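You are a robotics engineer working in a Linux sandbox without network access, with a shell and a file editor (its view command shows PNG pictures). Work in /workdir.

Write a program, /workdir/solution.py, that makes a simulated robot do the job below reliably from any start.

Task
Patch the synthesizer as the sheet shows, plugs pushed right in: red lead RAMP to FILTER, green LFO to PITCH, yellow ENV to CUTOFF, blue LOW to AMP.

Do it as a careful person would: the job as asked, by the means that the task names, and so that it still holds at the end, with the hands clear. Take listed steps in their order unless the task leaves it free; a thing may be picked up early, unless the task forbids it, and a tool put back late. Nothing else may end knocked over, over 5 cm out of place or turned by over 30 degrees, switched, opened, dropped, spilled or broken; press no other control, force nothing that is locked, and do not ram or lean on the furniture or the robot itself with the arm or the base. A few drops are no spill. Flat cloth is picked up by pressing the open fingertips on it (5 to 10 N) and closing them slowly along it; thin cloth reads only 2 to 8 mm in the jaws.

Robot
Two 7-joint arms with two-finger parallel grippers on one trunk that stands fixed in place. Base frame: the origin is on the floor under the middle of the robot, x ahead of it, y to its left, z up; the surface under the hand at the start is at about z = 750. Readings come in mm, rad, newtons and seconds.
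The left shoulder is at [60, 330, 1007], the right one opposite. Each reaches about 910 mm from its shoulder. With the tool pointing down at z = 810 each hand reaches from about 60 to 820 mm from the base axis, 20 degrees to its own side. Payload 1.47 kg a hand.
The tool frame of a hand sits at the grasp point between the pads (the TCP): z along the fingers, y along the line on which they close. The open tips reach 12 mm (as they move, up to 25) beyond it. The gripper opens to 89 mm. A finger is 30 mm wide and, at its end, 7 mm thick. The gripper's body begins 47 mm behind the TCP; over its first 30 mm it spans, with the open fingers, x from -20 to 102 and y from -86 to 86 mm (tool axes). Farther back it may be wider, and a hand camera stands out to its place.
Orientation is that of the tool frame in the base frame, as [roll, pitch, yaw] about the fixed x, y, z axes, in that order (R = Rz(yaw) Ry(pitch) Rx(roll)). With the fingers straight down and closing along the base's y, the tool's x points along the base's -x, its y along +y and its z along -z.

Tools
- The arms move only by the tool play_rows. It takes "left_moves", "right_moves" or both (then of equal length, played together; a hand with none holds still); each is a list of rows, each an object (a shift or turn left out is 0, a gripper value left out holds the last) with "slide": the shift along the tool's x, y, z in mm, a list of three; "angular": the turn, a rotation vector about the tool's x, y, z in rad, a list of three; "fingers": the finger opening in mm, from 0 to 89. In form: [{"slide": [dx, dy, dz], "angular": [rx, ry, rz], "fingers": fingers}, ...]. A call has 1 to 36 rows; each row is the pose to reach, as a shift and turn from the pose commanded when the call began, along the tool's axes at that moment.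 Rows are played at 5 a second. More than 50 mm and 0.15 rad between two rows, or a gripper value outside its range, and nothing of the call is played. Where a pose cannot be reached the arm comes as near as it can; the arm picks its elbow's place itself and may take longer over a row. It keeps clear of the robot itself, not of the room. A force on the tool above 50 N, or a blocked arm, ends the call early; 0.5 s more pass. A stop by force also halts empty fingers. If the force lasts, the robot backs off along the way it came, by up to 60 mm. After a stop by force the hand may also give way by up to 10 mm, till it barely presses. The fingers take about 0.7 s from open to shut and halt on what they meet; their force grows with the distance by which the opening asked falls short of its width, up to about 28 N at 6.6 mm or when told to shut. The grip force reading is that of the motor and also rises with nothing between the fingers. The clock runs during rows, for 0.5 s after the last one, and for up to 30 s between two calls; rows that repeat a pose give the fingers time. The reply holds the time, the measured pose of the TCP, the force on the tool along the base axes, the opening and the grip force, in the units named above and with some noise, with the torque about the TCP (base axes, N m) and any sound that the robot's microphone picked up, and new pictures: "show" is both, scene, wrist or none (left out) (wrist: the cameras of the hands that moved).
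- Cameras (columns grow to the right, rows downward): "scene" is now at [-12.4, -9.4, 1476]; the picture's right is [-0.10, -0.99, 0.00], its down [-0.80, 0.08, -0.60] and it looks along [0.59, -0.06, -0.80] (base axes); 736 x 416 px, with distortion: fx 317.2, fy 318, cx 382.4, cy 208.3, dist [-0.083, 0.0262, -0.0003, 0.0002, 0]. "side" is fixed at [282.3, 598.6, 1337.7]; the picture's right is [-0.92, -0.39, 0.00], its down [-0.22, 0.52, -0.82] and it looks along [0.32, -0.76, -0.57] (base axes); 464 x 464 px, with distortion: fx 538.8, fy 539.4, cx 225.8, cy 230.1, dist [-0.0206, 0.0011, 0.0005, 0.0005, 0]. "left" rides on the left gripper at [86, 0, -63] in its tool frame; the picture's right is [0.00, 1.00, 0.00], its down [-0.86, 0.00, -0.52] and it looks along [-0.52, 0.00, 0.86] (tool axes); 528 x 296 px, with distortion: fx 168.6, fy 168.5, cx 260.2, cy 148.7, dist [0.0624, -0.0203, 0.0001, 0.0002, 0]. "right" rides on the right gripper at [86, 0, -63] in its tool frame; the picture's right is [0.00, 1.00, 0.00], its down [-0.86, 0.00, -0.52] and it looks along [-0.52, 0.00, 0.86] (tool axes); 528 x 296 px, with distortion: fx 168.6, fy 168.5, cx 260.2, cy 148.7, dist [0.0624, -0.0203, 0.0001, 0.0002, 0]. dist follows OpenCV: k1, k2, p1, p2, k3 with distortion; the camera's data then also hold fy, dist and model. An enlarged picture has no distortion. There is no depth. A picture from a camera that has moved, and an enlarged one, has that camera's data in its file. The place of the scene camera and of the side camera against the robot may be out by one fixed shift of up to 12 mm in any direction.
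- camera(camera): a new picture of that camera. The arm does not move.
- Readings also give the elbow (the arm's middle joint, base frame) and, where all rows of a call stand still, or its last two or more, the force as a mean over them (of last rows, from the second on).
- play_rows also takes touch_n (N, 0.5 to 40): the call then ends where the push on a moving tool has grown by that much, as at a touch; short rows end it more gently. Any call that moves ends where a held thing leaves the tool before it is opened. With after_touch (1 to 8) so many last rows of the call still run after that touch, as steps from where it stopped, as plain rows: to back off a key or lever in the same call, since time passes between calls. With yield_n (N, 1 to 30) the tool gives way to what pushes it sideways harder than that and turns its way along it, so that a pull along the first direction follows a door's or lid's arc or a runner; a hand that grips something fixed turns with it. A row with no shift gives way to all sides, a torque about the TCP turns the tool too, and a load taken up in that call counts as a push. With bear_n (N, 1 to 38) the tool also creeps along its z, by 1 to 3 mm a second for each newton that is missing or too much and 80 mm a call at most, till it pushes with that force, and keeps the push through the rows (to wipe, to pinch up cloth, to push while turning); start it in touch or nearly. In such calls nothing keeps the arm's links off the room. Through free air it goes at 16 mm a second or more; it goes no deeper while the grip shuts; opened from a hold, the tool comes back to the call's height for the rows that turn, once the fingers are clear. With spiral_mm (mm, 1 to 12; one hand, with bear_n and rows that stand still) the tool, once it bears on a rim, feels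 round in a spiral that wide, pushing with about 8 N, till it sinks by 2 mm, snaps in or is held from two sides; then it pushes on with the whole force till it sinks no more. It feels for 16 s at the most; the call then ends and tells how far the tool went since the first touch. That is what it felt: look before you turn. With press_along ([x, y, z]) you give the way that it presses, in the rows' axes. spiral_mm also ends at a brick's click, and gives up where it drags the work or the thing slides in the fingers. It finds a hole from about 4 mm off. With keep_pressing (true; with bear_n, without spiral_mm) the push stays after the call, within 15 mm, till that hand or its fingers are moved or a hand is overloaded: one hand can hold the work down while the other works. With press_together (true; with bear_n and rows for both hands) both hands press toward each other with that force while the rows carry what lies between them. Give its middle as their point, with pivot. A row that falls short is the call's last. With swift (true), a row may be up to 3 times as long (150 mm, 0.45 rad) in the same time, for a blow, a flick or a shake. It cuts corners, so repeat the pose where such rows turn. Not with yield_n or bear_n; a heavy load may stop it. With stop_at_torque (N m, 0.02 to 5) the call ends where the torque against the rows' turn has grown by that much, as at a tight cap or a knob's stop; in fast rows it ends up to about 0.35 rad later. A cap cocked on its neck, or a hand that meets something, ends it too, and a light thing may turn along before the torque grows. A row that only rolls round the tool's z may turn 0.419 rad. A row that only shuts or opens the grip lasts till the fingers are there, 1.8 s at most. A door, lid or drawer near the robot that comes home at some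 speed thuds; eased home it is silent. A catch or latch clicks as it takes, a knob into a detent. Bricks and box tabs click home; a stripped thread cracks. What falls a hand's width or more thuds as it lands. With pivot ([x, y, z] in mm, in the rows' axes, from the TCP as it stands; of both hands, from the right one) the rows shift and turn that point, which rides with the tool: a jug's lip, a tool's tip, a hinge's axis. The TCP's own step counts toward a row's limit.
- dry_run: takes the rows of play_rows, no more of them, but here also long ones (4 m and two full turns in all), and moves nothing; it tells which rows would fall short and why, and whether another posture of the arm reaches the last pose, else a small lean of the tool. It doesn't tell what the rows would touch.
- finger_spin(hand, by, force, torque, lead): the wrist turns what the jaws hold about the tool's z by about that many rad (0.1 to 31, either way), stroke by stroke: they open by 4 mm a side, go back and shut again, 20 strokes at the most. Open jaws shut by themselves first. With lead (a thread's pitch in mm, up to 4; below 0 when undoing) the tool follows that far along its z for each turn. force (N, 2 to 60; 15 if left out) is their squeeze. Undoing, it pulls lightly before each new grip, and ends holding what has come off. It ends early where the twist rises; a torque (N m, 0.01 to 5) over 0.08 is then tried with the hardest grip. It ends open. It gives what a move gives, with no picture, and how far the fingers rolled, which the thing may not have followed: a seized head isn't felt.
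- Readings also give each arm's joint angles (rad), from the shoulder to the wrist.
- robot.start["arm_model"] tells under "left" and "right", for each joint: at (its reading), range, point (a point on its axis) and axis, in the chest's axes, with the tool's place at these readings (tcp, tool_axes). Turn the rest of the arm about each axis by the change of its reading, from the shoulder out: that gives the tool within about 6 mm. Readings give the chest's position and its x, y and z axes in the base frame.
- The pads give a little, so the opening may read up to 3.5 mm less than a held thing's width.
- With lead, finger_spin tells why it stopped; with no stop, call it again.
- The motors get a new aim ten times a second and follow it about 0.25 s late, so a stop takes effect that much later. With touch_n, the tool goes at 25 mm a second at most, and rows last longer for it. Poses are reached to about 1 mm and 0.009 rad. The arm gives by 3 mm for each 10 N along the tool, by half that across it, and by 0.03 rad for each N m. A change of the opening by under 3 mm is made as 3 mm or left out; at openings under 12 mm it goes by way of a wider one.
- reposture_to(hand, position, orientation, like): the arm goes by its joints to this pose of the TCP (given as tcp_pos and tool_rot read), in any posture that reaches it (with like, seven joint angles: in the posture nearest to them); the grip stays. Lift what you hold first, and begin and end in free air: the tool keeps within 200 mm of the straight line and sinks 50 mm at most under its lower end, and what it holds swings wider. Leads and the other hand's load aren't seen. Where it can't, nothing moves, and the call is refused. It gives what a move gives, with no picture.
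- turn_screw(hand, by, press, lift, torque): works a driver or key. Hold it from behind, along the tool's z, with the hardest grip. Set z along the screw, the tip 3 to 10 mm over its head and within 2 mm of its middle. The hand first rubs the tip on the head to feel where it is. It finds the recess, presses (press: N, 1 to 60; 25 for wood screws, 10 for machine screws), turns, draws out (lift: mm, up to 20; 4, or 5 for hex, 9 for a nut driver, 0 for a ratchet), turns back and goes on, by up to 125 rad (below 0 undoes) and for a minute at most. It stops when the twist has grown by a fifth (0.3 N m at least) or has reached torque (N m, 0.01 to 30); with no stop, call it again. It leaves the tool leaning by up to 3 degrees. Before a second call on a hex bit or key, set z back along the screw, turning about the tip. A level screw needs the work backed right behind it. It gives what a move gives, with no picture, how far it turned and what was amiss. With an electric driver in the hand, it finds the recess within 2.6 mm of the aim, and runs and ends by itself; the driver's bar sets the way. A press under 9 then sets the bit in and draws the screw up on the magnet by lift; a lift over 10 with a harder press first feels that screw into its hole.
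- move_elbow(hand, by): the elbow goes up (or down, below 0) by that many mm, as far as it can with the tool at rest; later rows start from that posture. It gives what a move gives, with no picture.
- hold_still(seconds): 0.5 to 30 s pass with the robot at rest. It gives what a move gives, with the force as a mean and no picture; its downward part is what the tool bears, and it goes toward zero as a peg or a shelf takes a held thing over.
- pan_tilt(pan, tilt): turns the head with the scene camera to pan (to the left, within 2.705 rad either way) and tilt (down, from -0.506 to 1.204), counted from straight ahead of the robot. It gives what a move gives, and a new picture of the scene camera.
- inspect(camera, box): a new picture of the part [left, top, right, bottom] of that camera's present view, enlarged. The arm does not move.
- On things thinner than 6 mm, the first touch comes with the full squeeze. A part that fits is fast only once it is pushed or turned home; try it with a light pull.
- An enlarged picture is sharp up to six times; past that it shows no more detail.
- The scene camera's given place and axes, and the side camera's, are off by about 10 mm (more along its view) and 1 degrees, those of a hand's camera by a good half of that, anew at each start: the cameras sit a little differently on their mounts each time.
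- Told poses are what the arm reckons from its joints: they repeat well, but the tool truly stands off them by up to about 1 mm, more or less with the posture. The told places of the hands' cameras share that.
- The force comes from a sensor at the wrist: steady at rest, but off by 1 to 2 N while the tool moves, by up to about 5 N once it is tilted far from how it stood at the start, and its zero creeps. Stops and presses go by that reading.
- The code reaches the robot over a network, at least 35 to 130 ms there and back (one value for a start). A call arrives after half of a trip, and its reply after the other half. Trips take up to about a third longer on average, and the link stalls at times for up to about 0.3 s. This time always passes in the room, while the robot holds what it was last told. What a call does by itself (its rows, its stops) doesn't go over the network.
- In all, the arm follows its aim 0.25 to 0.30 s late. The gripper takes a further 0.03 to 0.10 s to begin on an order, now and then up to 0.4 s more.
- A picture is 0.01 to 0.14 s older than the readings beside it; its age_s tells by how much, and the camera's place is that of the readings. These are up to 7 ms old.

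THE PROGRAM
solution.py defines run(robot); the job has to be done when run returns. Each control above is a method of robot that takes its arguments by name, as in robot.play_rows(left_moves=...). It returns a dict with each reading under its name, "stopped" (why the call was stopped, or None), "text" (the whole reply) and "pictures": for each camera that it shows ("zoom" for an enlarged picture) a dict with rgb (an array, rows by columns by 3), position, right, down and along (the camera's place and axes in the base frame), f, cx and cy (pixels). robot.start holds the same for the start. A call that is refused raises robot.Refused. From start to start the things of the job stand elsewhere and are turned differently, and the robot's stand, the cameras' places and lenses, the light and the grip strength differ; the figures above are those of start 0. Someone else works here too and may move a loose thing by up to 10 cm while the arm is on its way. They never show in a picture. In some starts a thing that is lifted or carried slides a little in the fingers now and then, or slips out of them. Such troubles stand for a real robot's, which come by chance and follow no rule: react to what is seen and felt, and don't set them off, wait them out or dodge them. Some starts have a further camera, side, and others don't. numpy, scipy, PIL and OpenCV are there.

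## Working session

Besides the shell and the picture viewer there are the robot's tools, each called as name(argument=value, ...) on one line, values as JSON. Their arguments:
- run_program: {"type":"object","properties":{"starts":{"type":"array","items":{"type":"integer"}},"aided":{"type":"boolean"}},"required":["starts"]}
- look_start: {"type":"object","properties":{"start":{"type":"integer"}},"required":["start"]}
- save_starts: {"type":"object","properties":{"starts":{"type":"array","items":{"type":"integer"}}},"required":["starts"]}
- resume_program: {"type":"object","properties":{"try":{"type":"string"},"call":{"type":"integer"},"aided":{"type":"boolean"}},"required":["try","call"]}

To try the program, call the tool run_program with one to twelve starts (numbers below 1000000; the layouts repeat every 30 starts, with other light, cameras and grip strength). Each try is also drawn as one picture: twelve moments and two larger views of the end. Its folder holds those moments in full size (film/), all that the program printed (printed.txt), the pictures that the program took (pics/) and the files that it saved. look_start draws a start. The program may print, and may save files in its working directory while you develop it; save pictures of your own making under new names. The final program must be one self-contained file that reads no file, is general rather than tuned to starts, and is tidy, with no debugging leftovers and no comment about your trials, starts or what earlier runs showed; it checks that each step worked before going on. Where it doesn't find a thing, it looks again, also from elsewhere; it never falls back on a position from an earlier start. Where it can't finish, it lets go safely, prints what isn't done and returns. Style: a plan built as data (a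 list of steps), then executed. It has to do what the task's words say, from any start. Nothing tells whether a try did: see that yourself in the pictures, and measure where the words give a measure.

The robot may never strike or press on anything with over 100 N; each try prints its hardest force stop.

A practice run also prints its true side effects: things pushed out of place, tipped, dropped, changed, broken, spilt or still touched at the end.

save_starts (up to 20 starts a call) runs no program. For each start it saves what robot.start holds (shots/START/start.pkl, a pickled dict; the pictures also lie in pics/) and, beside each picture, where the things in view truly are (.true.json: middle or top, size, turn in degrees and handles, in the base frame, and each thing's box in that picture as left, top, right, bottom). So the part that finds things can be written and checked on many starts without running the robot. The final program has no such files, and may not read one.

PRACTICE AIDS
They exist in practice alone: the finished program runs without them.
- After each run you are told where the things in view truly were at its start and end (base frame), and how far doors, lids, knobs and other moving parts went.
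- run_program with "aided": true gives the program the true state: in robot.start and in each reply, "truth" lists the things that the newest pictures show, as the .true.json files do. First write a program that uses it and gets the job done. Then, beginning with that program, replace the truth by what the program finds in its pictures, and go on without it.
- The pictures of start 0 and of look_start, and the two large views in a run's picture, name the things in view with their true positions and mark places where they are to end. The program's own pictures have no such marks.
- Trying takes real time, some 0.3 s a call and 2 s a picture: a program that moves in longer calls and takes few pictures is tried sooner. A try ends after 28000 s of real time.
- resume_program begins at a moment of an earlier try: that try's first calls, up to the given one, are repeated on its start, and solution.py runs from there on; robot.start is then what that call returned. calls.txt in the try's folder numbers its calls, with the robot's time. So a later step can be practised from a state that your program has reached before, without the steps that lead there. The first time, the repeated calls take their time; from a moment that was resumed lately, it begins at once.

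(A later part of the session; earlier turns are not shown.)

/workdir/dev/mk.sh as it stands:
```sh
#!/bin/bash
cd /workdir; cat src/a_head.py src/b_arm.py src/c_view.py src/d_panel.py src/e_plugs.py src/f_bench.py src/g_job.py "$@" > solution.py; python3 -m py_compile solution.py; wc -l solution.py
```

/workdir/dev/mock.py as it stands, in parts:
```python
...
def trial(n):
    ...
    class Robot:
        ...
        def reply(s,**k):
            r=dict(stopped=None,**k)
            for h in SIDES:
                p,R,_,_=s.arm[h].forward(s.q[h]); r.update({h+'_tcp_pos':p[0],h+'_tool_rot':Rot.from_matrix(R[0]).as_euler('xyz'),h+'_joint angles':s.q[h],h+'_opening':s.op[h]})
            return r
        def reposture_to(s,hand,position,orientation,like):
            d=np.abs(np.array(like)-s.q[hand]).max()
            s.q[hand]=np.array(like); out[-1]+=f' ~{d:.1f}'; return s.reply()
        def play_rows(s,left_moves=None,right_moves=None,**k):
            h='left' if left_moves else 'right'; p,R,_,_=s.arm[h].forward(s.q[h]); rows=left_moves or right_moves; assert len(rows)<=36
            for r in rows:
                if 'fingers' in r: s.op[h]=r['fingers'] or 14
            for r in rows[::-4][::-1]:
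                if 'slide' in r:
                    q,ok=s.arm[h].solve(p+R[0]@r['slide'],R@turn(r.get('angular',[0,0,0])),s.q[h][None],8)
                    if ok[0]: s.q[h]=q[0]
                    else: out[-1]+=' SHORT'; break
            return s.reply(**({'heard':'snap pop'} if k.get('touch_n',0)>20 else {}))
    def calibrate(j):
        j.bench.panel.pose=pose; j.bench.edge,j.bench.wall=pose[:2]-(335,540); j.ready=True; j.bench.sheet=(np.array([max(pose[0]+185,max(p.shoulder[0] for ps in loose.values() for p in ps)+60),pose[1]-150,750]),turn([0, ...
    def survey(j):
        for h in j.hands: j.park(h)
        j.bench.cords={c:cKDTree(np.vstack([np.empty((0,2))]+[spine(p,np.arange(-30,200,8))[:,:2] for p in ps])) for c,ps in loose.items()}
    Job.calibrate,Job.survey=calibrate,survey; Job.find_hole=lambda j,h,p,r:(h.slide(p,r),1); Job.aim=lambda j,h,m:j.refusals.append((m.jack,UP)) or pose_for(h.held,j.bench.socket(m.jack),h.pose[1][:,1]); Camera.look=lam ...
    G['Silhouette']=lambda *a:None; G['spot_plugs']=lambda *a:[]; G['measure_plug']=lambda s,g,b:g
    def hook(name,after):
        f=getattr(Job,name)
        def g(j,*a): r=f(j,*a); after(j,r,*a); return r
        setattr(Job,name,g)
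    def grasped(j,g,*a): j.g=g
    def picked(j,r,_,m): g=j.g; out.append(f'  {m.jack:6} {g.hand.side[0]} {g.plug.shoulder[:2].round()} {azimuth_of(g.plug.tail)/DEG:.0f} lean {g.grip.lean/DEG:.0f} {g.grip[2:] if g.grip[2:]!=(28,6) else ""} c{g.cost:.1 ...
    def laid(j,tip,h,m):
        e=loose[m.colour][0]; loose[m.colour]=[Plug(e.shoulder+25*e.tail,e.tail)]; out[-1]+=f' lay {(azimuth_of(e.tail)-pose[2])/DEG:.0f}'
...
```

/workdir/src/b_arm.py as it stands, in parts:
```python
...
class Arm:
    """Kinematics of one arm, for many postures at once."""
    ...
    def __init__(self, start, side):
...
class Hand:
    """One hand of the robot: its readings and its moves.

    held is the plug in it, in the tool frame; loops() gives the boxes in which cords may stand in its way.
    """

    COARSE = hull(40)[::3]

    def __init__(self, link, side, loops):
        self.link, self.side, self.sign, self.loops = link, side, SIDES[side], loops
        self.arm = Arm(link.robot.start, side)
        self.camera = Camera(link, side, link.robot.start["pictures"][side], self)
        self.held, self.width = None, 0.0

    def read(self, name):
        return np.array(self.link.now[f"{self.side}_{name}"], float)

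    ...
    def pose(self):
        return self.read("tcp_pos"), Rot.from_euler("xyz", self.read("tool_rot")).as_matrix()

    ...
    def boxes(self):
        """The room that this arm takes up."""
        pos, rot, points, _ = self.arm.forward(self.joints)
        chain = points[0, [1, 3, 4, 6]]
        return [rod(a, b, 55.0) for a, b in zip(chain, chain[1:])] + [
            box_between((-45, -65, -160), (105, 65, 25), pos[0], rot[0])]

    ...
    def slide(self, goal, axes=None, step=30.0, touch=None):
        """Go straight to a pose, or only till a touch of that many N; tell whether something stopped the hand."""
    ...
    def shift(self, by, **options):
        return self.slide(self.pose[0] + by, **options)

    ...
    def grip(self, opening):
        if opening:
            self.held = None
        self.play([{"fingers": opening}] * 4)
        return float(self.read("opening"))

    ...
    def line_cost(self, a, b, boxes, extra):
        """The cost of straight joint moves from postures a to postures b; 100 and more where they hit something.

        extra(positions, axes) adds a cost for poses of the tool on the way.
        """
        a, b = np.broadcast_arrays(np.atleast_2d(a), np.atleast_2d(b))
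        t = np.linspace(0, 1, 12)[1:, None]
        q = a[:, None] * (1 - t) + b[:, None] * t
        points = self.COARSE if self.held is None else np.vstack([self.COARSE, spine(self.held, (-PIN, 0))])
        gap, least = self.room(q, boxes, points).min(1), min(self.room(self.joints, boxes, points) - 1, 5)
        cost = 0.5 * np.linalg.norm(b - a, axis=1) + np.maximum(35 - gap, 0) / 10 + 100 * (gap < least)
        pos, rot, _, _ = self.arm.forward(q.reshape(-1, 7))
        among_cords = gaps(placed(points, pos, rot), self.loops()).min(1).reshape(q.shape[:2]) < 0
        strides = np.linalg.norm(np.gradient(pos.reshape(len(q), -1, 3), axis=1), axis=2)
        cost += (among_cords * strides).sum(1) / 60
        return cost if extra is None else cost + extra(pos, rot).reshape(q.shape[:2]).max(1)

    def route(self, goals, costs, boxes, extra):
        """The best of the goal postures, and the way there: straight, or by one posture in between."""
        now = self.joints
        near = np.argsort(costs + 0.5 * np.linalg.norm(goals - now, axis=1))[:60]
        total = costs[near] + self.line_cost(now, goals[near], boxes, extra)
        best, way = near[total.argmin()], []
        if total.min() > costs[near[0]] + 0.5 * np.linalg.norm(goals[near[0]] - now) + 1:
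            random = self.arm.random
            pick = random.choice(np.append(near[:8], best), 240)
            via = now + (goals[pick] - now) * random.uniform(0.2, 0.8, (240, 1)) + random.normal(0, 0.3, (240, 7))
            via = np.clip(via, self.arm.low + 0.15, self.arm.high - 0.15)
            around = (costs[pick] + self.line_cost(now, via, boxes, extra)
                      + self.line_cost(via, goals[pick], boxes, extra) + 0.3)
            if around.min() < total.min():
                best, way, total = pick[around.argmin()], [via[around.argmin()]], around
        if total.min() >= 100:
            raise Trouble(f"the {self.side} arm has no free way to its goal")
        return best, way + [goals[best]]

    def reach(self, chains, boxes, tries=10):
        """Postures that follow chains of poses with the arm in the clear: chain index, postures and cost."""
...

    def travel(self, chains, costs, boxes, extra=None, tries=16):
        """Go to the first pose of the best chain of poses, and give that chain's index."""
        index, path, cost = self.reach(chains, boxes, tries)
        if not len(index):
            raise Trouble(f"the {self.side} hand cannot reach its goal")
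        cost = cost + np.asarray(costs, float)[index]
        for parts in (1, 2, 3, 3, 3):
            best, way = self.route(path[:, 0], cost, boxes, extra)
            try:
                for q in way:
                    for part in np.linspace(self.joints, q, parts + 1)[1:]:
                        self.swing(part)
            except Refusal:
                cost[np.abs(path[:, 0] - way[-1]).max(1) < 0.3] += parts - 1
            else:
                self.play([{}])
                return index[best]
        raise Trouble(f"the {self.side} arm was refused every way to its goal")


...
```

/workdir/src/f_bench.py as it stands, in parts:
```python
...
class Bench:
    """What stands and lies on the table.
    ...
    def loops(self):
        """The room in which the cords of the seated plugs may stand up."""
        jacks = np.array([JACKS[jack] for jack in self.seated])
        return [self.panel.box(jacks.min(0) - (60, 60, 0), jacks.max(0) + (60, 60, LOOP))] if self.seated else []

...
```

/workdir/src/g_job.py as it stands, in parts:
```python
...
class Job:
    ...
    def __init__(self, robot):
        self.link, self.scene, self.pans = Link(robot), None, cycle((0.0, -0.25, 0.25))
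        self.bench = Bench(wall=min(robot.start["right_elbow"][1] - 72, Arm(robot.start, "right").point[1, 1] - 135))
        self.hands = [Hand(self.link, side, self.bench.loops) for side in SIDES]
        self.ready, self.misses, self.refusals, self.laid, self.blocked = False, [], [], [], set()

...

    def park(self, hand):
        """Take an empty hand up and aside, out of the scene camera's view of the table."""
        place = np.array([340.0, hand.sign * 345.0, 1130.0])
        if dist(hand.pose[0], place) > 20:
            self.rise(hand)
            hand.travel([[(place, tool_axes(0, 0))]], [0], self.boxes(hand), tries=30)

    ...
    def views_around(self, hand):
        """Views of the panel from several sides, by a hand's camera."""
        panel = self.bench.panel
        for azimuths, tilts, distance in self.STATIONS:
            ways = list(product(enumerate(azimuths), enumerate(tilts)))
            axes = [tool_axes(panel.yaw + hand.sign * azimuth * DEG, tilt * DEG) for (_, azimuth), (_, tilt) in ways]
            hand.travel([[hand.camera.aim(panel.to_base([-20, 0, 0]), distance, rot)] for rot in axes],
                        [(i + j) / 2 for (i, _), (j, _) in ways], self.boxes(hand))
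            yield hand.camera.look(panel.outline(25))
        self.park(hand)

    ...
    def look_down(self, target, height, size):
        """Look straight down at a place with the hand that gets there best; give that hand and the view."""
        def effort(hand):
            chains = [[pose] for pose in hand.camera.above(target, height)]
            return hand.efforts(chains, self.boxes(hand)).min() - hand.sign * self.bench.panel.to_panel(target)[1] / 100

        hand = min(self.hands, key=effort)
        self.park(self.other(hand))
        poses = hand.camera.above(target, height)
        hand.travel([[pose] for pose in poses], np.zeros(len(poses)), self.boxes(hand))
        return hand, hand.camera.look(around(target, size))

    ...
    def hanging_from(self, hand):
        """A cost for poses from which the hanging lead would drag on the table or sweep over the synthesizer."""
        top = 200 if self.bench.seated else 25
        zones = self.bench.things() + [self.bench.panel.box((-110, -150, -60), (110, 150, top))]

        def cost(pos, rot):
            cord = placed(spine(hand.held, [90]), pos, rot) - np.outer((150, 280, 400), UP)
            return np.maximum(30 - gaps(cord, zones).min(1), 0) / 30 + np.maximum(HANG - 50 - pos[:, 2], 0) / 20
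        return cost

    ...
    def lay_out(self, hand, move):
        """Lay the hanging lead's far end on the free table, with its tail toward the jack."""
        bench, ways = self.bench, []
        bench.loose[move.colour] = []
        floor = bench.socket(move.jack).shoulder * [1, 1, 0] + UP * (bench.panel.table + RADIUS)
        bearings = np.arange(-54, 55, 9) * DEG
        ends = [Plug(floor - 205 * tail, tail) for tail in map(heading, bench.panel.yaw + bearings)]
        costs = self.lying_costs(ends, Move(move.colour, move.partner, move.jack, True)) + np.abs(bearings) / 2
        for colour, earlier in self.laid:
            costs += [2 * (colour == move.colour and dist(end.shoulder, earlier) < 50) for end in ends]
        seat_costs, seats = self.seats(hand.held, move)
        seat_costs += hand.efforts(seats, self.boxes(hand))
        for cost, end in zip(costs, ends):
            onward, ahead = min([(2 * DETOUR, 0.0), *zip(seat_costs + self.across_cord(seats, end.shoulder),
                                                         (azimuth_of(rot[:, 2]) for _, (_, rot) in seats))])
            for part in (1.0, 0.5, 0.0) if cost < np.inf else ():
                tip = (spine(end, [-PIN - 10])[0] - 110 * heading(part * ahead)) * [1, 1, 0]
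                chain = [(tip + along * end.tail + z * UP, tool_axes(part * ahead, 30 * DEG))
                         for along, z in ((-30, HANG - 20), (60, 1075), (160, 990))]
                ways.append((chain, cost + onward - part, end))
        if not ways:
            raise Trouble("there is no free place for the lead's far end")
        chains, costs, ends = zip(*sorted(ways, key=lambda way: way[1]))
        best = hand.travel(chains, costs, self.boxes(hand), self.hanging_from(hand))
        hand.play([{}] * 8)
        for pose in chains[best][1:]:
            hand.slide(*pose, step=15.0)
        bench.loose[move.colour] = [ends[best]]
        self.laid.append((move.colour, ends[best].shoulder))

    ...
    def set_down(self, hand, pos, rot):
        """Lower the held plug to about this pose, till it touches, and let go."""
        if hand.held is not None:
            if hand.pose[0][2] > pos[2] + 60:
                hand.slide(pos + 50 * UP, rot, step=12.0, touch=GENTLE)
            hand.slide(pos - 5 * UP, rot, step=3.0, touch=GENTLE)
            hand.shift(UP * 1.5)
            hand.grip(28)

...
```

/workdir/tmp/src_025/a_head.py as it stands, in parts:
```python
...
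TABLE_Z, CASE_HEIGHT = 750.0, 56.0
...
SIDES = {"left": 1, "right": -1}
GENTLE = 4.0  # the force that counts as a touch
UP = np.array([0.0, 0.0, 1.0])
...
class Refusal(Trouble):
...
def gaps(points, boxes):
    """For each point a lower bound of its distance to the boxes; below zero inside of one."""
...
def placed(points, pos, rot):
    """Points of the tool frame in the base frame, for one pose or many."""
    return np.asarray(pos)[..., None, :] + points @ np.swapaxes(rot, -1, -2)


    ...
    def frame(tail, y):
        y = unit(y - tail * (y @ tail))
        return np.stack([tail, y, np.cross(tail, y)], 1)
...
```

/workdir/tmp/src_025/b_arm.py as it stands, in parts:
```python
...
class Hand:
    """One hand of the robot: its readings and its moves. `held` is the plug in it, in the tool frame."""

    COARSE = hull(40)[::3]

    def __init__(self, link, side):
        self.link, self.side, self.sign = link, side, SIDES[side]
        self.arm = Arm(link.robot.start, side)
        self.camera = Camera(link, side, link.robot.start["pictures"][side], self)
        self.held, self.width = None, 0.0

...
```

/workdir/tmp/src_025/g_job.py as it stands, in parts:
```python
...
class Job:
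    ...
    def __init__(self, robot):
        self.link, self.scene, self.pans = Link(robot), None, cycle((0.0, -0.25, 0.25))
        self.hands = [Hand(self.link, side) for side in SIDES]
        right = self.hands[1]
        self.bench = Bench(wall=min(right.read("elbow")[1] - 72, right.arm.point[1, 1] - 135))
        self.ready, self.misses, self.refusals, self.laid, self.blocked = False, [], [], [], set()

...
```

```bash
cd /workdir; python3 - <<'E'
def sub(f, a, b):
    s=open(f).read(); assert s.count(a)==1, (f,a); open(f,'w').write(s.replace(a,b))
G='src/g_job.py'
sub(G,'''            hand.slide(pos - 5 * UP, rot, step=3.0, touch=GENTLE)
            hand.shift(UP * 1.5)''','''            if not hand.slide(pos - 5 * UP, rot, step=3.0, touch=GENTLE):
                hand.shift((TABLE_Z - hand.pose[0][2]) * UP, step=3.0, touch=GENTLE)
            hand.shift(UP * 1.5)''')
sub('dev/mock.py',"lambda s,g,b:g","lambda s,g,b:g[0]")
sub('dev/mock.py','''{g.grip[2:] if g.grip[2:]!=(28,6) else ""}''','''{g.grip[3:] if g.grip[3:]!=(28,6) else ""}{"" if g.grip.start==5 else g.grip.start}''')
sub('dev/mock.py',"return s.reply(**({'heard'","r=s.reply(**({'heard'")
sub('dev/mock.py',"k.get('touch_n',0)>20 else {}))","k.get('touch_n',0)>20 else {}))\n            if k.get('touch_n') and len(rows)>1 and r[h+'_tcp_pos'][2]<p[0][2] and s.op[h]==14 and r[h+'_tcp_pos'][2]<790: r['stopped']='touch'\n            return r")
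sub('dev/mock.py',"        def reposture_to(s,hand,position,orientation,like):\n","        def reposture_to(s,hand,position,orientation,like):\n            s.n=getattr(s,'n',0)+1\n")
E
time python3 dev/mock.py 0 5 8 10 21 24 | cut -c1-200
```

```text
== 0 [525. -92.   0.] ~2.4 ~1.9 ~1.0 ~1.0
  FILTER l [496. 170.] 4 lean 9  c4.2 ~1.7 lay 0 ~0.8 az -98 ~1.9 ~0.6 ~0.3
  RAMP   r [298. -47.] 0 lean 9  c4.1 ~1.0 ~0.8 az -60 SHORT ~2.2 ~0.9 ~0.5
  PITCH  l [373.  50.] -1 lean 9  c4.6 ~1.9 lay -9 ~0.5 ~0.3 az -97 ~1.9 ~0.9 ~0.4
  LFO    l [300.  26.] -9 lean 9  c4.4 ~1.2 ~1.0 az 23 ~1.9 ~1.0
  CUTOFF r [ 524. -291.] 0 lean 9  c4.2 ~2.1 lay 0 ~0.8 az 90 ~1.8 ~0.5 ~0.9
  ENV    r [ 298. -137.] 0 lean 15  c5.4 ~2.4 ~0.5 az 75 ~2.0 ~1.1
  AMP    r [ 556. -395.] -11 lean 9  c4.1 ~0.4 ~1.2 lay -18 ~0.7 az 105 ~2.2 ~0.5 ~0.3
  LOW    r [ 307. -126.] -18 lean 15  c4.8 ~2.0 ~1.1 az 97 ~2.1
  !! The synthesizer is patched. 14s
== 5 [672.    19.    -6.96] ~2.6 ~1.0 ~1.5 ~0.9
  FILTER l [486. 275.] -3 lean 9  c4.0 ~1.2 lay 27 ~0.9 az -82 ~1.9 ~0.9 ~0.8
  RAMP   l [462.   8.] 20 lean 9  c4.0 ~1.9 ~1.4 az -75 ~1.8 ~0.4 ~0.8
  PITCH  l [475. 115.] 20 lean 9  c4.5 ~1.6 lay 9 ~1.1 az -68 ~2.0 ~0.9 ~0.2
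  LFO    l [456. 108.] 2 lean 9  c4.3 ~1.5 ~1.0 az 22 ~2.1 ~0.9
  CUTOFF r [ 498. -139.] 4 lean 9  c4.0 ~1.3 lay 0 ~0.5 ~0.9 az 98 ~1.9 ~1.0 ~0.6
  ENV    r [441.   2.] -7 lean 9  c4.7 ~1.0 ~2.3 az 82 ~1.9 ~1.2
  AMP    r [ 604. -302.] -24 lean 9  c4.0 ~1.7 lay 0 ~0.4 ~0.7 az 98 ~2.4 ~0.6 ~0.5
  LOW    r [436. -43.] -7 lean 9  c4.0 ~2.2 ~0.8 az 90 ~2.3
  !! The synthesizer is patched. 14s
== 8 [531.   -76.     1.99] ~2.4 ~1.4 ~1.1 ~1.4
  FILTER l [588. 224.] 18 lean 9  c4.3 ~1.7 lay -9 ~0.9 az -98 ~2.0 ~0.6 ~0.4
  RAMP   r [304. -11.] -7 lean 9  c4.0 ~1.2 ~0.9 az -45 ~2.2 ~1.0
  PITCH  l [484. 124.] -10 lean 15  c4.7 ~1.4 lay -9 ~0.5 ~0.5 az -98 ~1.9 ~1.2 ~0.4
  LFO    l [302.  34.] -7 lean 9  c4.3 ~1.0 ~0.9 az 23 ~1.9 ~1.0
  CUTOFF r [ 544. -284.] 1 lean 9  c4.1 ~1.9 lay 9 ~0.7 az 98 ~1.8 ~0.8
  ENV    r [ 309. -157.] 11 lean 15  c5.1 ~1.8 ~0.9 az 75 ~1.7 ~1.3
  AMP    r [ 599. -372.] -29 lean 9  c4.1 ~2.1 lay -9 ~0.8 az 105 ~2.2 ~0.5 ~0.4
  LOW    r [ 309. -146.] -7 lean 15  c4.8 ~2.2 ~0.8 az 98 ~2.2
  !! The synthesizer is patched. 15s
== 10 [575.   -25.    -1.99] ~2.4 ~1.4 ~1.1 ~1.0
  FILTER l [554. 267.] -17 lean 9  c4.1 ~1.3 lay -9 ~1.0 az -90 ~2.0 ~0.7 ~0.5
  RAMP   l [353.  56.] -11 lean 9  c4.1 ~1.8 ~1.1 az -82 ~1.9 ~0.5 ~0.8
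  PITCH  l [431. 175.] -10 lean 9  c4.7 ~1.2 lay 0 ~0.5 ~0.8 az -90 ~2.0 ~1.0 ~0.4
  LFO    l [351.  73.] -2 lean 9  c4.4 ~1.6 ~1.1 az 23 ~2.0 ~1.1
  CUTOFF r [ 564. -230.] 11 lean 9  c4.1 ~1.6 lay 9 ~0.7 az 98 ~1.9 ~0.5 ~0.4
  ENV    r [348. -90.] 7 lean 15  c4.7 ~1.3 ~1.6 az 75 ~1.9 ~0.7
  AMP    r [ 460. -309.] -17 lean 9  c4.0 ~1.8 lay -9 ~0.7 az 105 ~2.4 ~0.7 ~0.3
  LOW    r [348. -79.] -11 lean 9  c4.0 ~1.7 ~1.4 az 105 ~2.5
  !! The synthesizer is patched. 15s
== 21 [652.  20.   0.] ~2.6 ~1.4 ~1.1 ~1.4
  FILTER l [693. 311.] -23 lean 3  c4.9 ~1.3 lay -18 ~1.6 az 30 ~2.1 ~0.6 ~0.4
  RAMP   l [434. 121.] -18 lean 9  c4.0 ~1.5 ~1.0 az -82 ~1.7 ~1.0
  PITCH  l [492. 207.] 21 lean 9  c4.4 ~1.5 lay 0 ~0.6 ~0.7 az -82 ~2.0 ~0.8 ~0.3
  LFO    l [425. 110.] 0 lean 9  c4.3 ~1.7 ~0.6 az 23 ~2.1 ~0.9
  CUTOFF r [ 497. -154.] -11 lean 9  c4.0 ~1.8 lay 0 ~0.8 ~0.6 az 82 ~1.9 ~0.7 ~0.5
  ENV    r [425. -25.] 0 lean 9  c4.2 ~1.2 ~1.8 az 75 ~1.9 ~1.3
  AMP    r [ 734. -210.] 7 lean -12  c12.0 RELOC ~1.5 lay 18 ~1.0 ~0.7 ~1.1
  AMP    r [ 562. -220.] -0 lean 9  c4.0 ~1.6 lay 0 ~0.4 ~0.7 az 90 ~0.8 ~1.0 ~0.8 ~0.4
  LOW    r [425. -70.] 0 lean 9  c4.0 ~1.6 ~1.2 az 97 ~1.2 ~0.6
  !! The synthesizer is patched. 18s
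24 no synth
real	0m47.218s
user	1m15.684s
sys	0m0.917s
```

```bash
cd /workdir; python3 - <<'E'
import re
def sub(f, a, b):
    s=open(f).read(); assert s.count(a)==1, (f,a); open(f,'w').write(s.replace(a,b))
B='src/b_arm.py'; G='src/g_job.py'
sub(B,'''    """One hand of the robot: its readings and its moves.

    held is the plug in it, in the tool frame; loops() gives the boxes in which cords may stand in its way.
    """
''','''    """One hand of the robot: its readings and its moves. `held` is the plug in it, in the tool frame."""
''')
sub(B,'''    def __init__(self, link, side, loops):
        self.link, self.side, self.sign, self.loops = link, side, SIDES[side], loops
''','''    def __init__(self, link, side):
        self.link, self.side, self.sign = link, side, SIDES[side]
''')
sub(B,'''        among_cords = gaps(placed(points, pos, rot), self.loops()).min(1).reshape(q.shape[:2]) < 0
        strides = np.linalg.norm(np.gradient(pos.reshape(len(q), -1, 3), axis=1), axis=2)
        cost += (among_cords * strides).sum(1) / 60
        return cost if extra is None else cost + extra(pos, rot).reshape(q.shape[:2]).max(1)
''','''        return cost + extra(pos, rot).reshape(q.shape[:2]).max(1)
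''')
sub(B,'def travel(self, chains, costs, boxes, extra=None, tries=16):','def travel(self, chains, costs, boxes, extra):')
sub(B,'''        index, path, cost = self.reach(chains, boxes, tries)
        if not len(index):
            raise''','''        index, path, cost = self.reach(chains, boxes, max(16, 40 // max(len(chains), 1)))
        if not len(index):
            raise''')
sub(G,'''        self.bench = Bench(wall=min(robot.start["right_elbow"][1] - 72, Arm(robot.start, "right").point[1, 1] - 135))
        self.hands = [Hand(self.link, side, self.bench.loops) for side in SIDES]
''','''        self.hands = [Hand(self.link, side) for side in SIDES]
        right = self.hands[1]
        self.bench = Bench(wall=min(right.read("elbow")[1] - 72, right.arm.point[1, 1] - 135))
''')
sub(G,'''    def park(self, hand):''','''    def among_loops(self, pos, rot):
        """A cost for poses in which a hand may hook the loop of a seated lead."""
        return np.maximum(-gaps(placed(Hand.COARSE, pos, rot), self.bench.loops()).min(1), 0) / 12

    def go(self, hand, chains, costs=None, extra=None):
        """Take a hand to the first pose of the best chain of poses, and give that chain's index."""
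        costs = np.zeros(len(chains)) if costs is None else costs
        return hand.travel(chains, costs, self.boxes(hand), extra or self.among_loops)

    def park(self, hand):''')
s=open(G).read()
head,tail=s.split('    def park(self, hand):')
tail=tail.replace('hand.travel(','self.go(hand, ')
tail=re.sub(r', \[0\], self\.boxes\(hand\)(, tries=30)?\)',')',tail)
tail=tail.replace(', np.zeros(len(poses)), self.boxes(hand))',')')
tail=tail.replace('in ways], self.boxes(hand))\n            yield','in ways])\n            yield')
tail=tail.replace('self.go(hand, chains, costs, self.boxes(hand)','self.go(hand, chains, costs')
tail=tail.replace(''', costs,
                           self.boxes(hand))''',', costs)')
tail=tail.replace(''', costs, self.boxes(hand),
                           self.tether''',''', costs,
                       self.tether''')
tail=tail.replace('''for rot in axes],
                        [(i + j)''','''for rot in axes],
                    [(i + j)''')
open(G,'w').write(head+'    def park(self, hand):'+tail)
E
grep -n -A1 "self.go(" src/g_job.py | grep -v "^--" | cut -c1-150; time python3 dev/mock.py 0 8 21 | cut -c1-200
```

```text
129:            self.go(hand, [[(place, tool_axes(0, 0))]])
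130-
162:            self.go(hand, [[hand.camera.aim(panel.to_base([-20, 0, 0]), distance, rot)] for rot in axes],
163-                    [(i + j) / 2 for (i, _), (j, _) in ways])
222:        self.go(hand, [[pose] for pose in poses])
223-        return hand, hand.camera.look(around(target, size))
316:        self.go(hand, [chain])
317-
335:            self.go(hand, [[(pos + 120 * UP, rot), (pos, rot)]])
336-        hand.slide(pos + 100 * UP, rot)
371:        _, beside, seat = chains[self.go(hand, chains, costs)]
372-        self.refusals.append((move.jack, forward(seat[1])))
425:        best = self.go(hand, [[(pos + 120 * UP, rot), (pos, rot)] for pos, rot in zip(places, axes)], costs)
426-        hand.grip(RELEASE)
469:        self.go(hand, [[(pos + 110 * UP, rot), (pos, rot)]])
470-        hand.feel_to(pos, rot)
558:        best = self.go(hand, chains, costs, self.hanging_from(hand))
559-        hand.play([{}] * 8)
570:        self.go(hand, chains, costs, self.tether(hand, move))
571-
598:        best = self.go(hand, [[(pos + 110 * UP, rot), (pos, rot)] for pos, rot in poses], costs,
599-                       self.tether(hand, move))
== 0 [525. -92.   0.] ~2.4 ~1.1 ~1.7 ~0.9
  FILTER l [494. 211.] 4 lean 9  c4.3 ~1.2 lay 0 ~1.1 az -97 ~2.1 ~0.6
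  RAMP   r [298. -47.] 0 lean 9  c4.1 ~1.2 ~0.5 az -45 ~2.5 ~0.8
  PITCH  l [373.  50.] -1 lean 15  c4.7 ~1.7 lay 0 ~0.8 az -97 ~1.9 ~0.5 ~0.7
  LFO    l [298.  -2.] 0 lean 9  c4.3 ~1.0 ~1.2 az 22 ~2.6 ~1.0
  CUTOFF r [ 524. -291.] 0 lean 9  c4.1 ~1.8 lay 0 ~0.9 az 97 ~1.9 ~0.7
  ENV    r [ 298. -137.] 0 lean 15  c5.5 ~1.2 ~1.7 az 75 ~1.8 ~1.1
  AMP    r [ 565. -354.] -12 lean 9  c4.1 ~1.0 ~0.7 lay -18 ~0.7 az 105 ~2.3 ~0.6
  LOW    r [ 307. -126.] -18 lean 15  c4.8 ~2.2 ~0.9 az 97 ~2.2
  !! The synthesizer is patched. 16s
== 8 [531.   -76.     1.99] ~2.4 ~1.0 ~1.4 ~1.2
  FILTER l [588. 224.] 18 lean 9  c4.3 ~1.7 lay -9 ~0.9 az -97 ~2.0 ~0.8
  RAMP   r [304. -11.] -7 lean 9  c4.0 ~0.6 ~1.0 az -45 ~2.2 ~1.0
  PITCH  l [491. 165.] -10 lean 9  c4.6 ~1.5 lay 0 ~0.7 az -98 ~1.9 ~0.6 ~0.6
  LFO    l [301.   6.] 2 lean 9  c4.3 ~1.3 ~0.8 az 23 ~1.9 ~1.0
  CUTOFF r [ 544. -284.] 1 lean 9  c4.1 ~1.9 lay 9 ~0.7 az 97 ~1.8 ~0.8
  ENV    r [ 309. -157.] 11 lean 15  c5.2 ~1.3 ~1.5 az 75 ~1.8 ~1.3
  AMP    r [ 620. -336.] -29 lean 9  c4.0 ~2.4 lay -9 ~0.9 az 105 ~2.2 ~0.5
  LOW    r [ 309. -146.] -7 lean 15  c4.8 ~1.7 ~1.2 az 83 ~1.8
  !! The synthesizer is patched. 14s
== 21 [652.  20.   0.] ~2.6 ~1.0 ~1.4 ~1.4
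  FILTER l [693. 311.] -23 lean 3  c4.9 ~1.3 lay -18 ~1.5 az 30 ~1.9 ~1.0
  RAMP   l [434. 121.] -18 lean 9  c4.0 ~1.3 ~1.1 az -82 ~1.8 ~1.0
  PITCH  l [492. 207.] 21 lean 9  c4.5 ~1.6 lay 0 ~1.2 az -75 ~2.0 ~1.0
  LFO    l [425. 110.] 0 lean 9  c4.3 ~1.2 ~0.7 az 23 ~1.8 ~0.9
  CUTOFF r [ 497. -154.] -11 lean 9  c4.0 ~1.6 lay 0 ~0.9 az 90 ~1.9 ~0.9
  ENV    r [425. -25.] 0 lean 9  c4.3 ~1.7 ~1.3 az 75 ~2.0 ~1.3
  AMP    r [ 734. -210.] 7 lean -12  c12.0 RELOC ~1.5 lay 18 ~1.0 ~0.6 ~1.1
  AMP    r [ 562. -220.] 0 lean 9  c4.0 ~1.5 lay 0 ~0.9 az 90 ~0.7 ~1.3 ~0.8
  LOW    r [425. -70.] 0 lean 9  c4.0 ~1.6 ~1.2 az 97 ~2.2
  !! The synthesizer is patched. 17s
real	0m31.743s
user	0m46.707s
sys	0m0.457s
```

```bash
cd /workdir; sed -i 's/top = 200 if self.bench.seated else 25/top = LOOP if self.bench.seated else 25/' src/g_job.py; dev/mk.sh src/z_dev.py
```

```text
1833 solution.py
```

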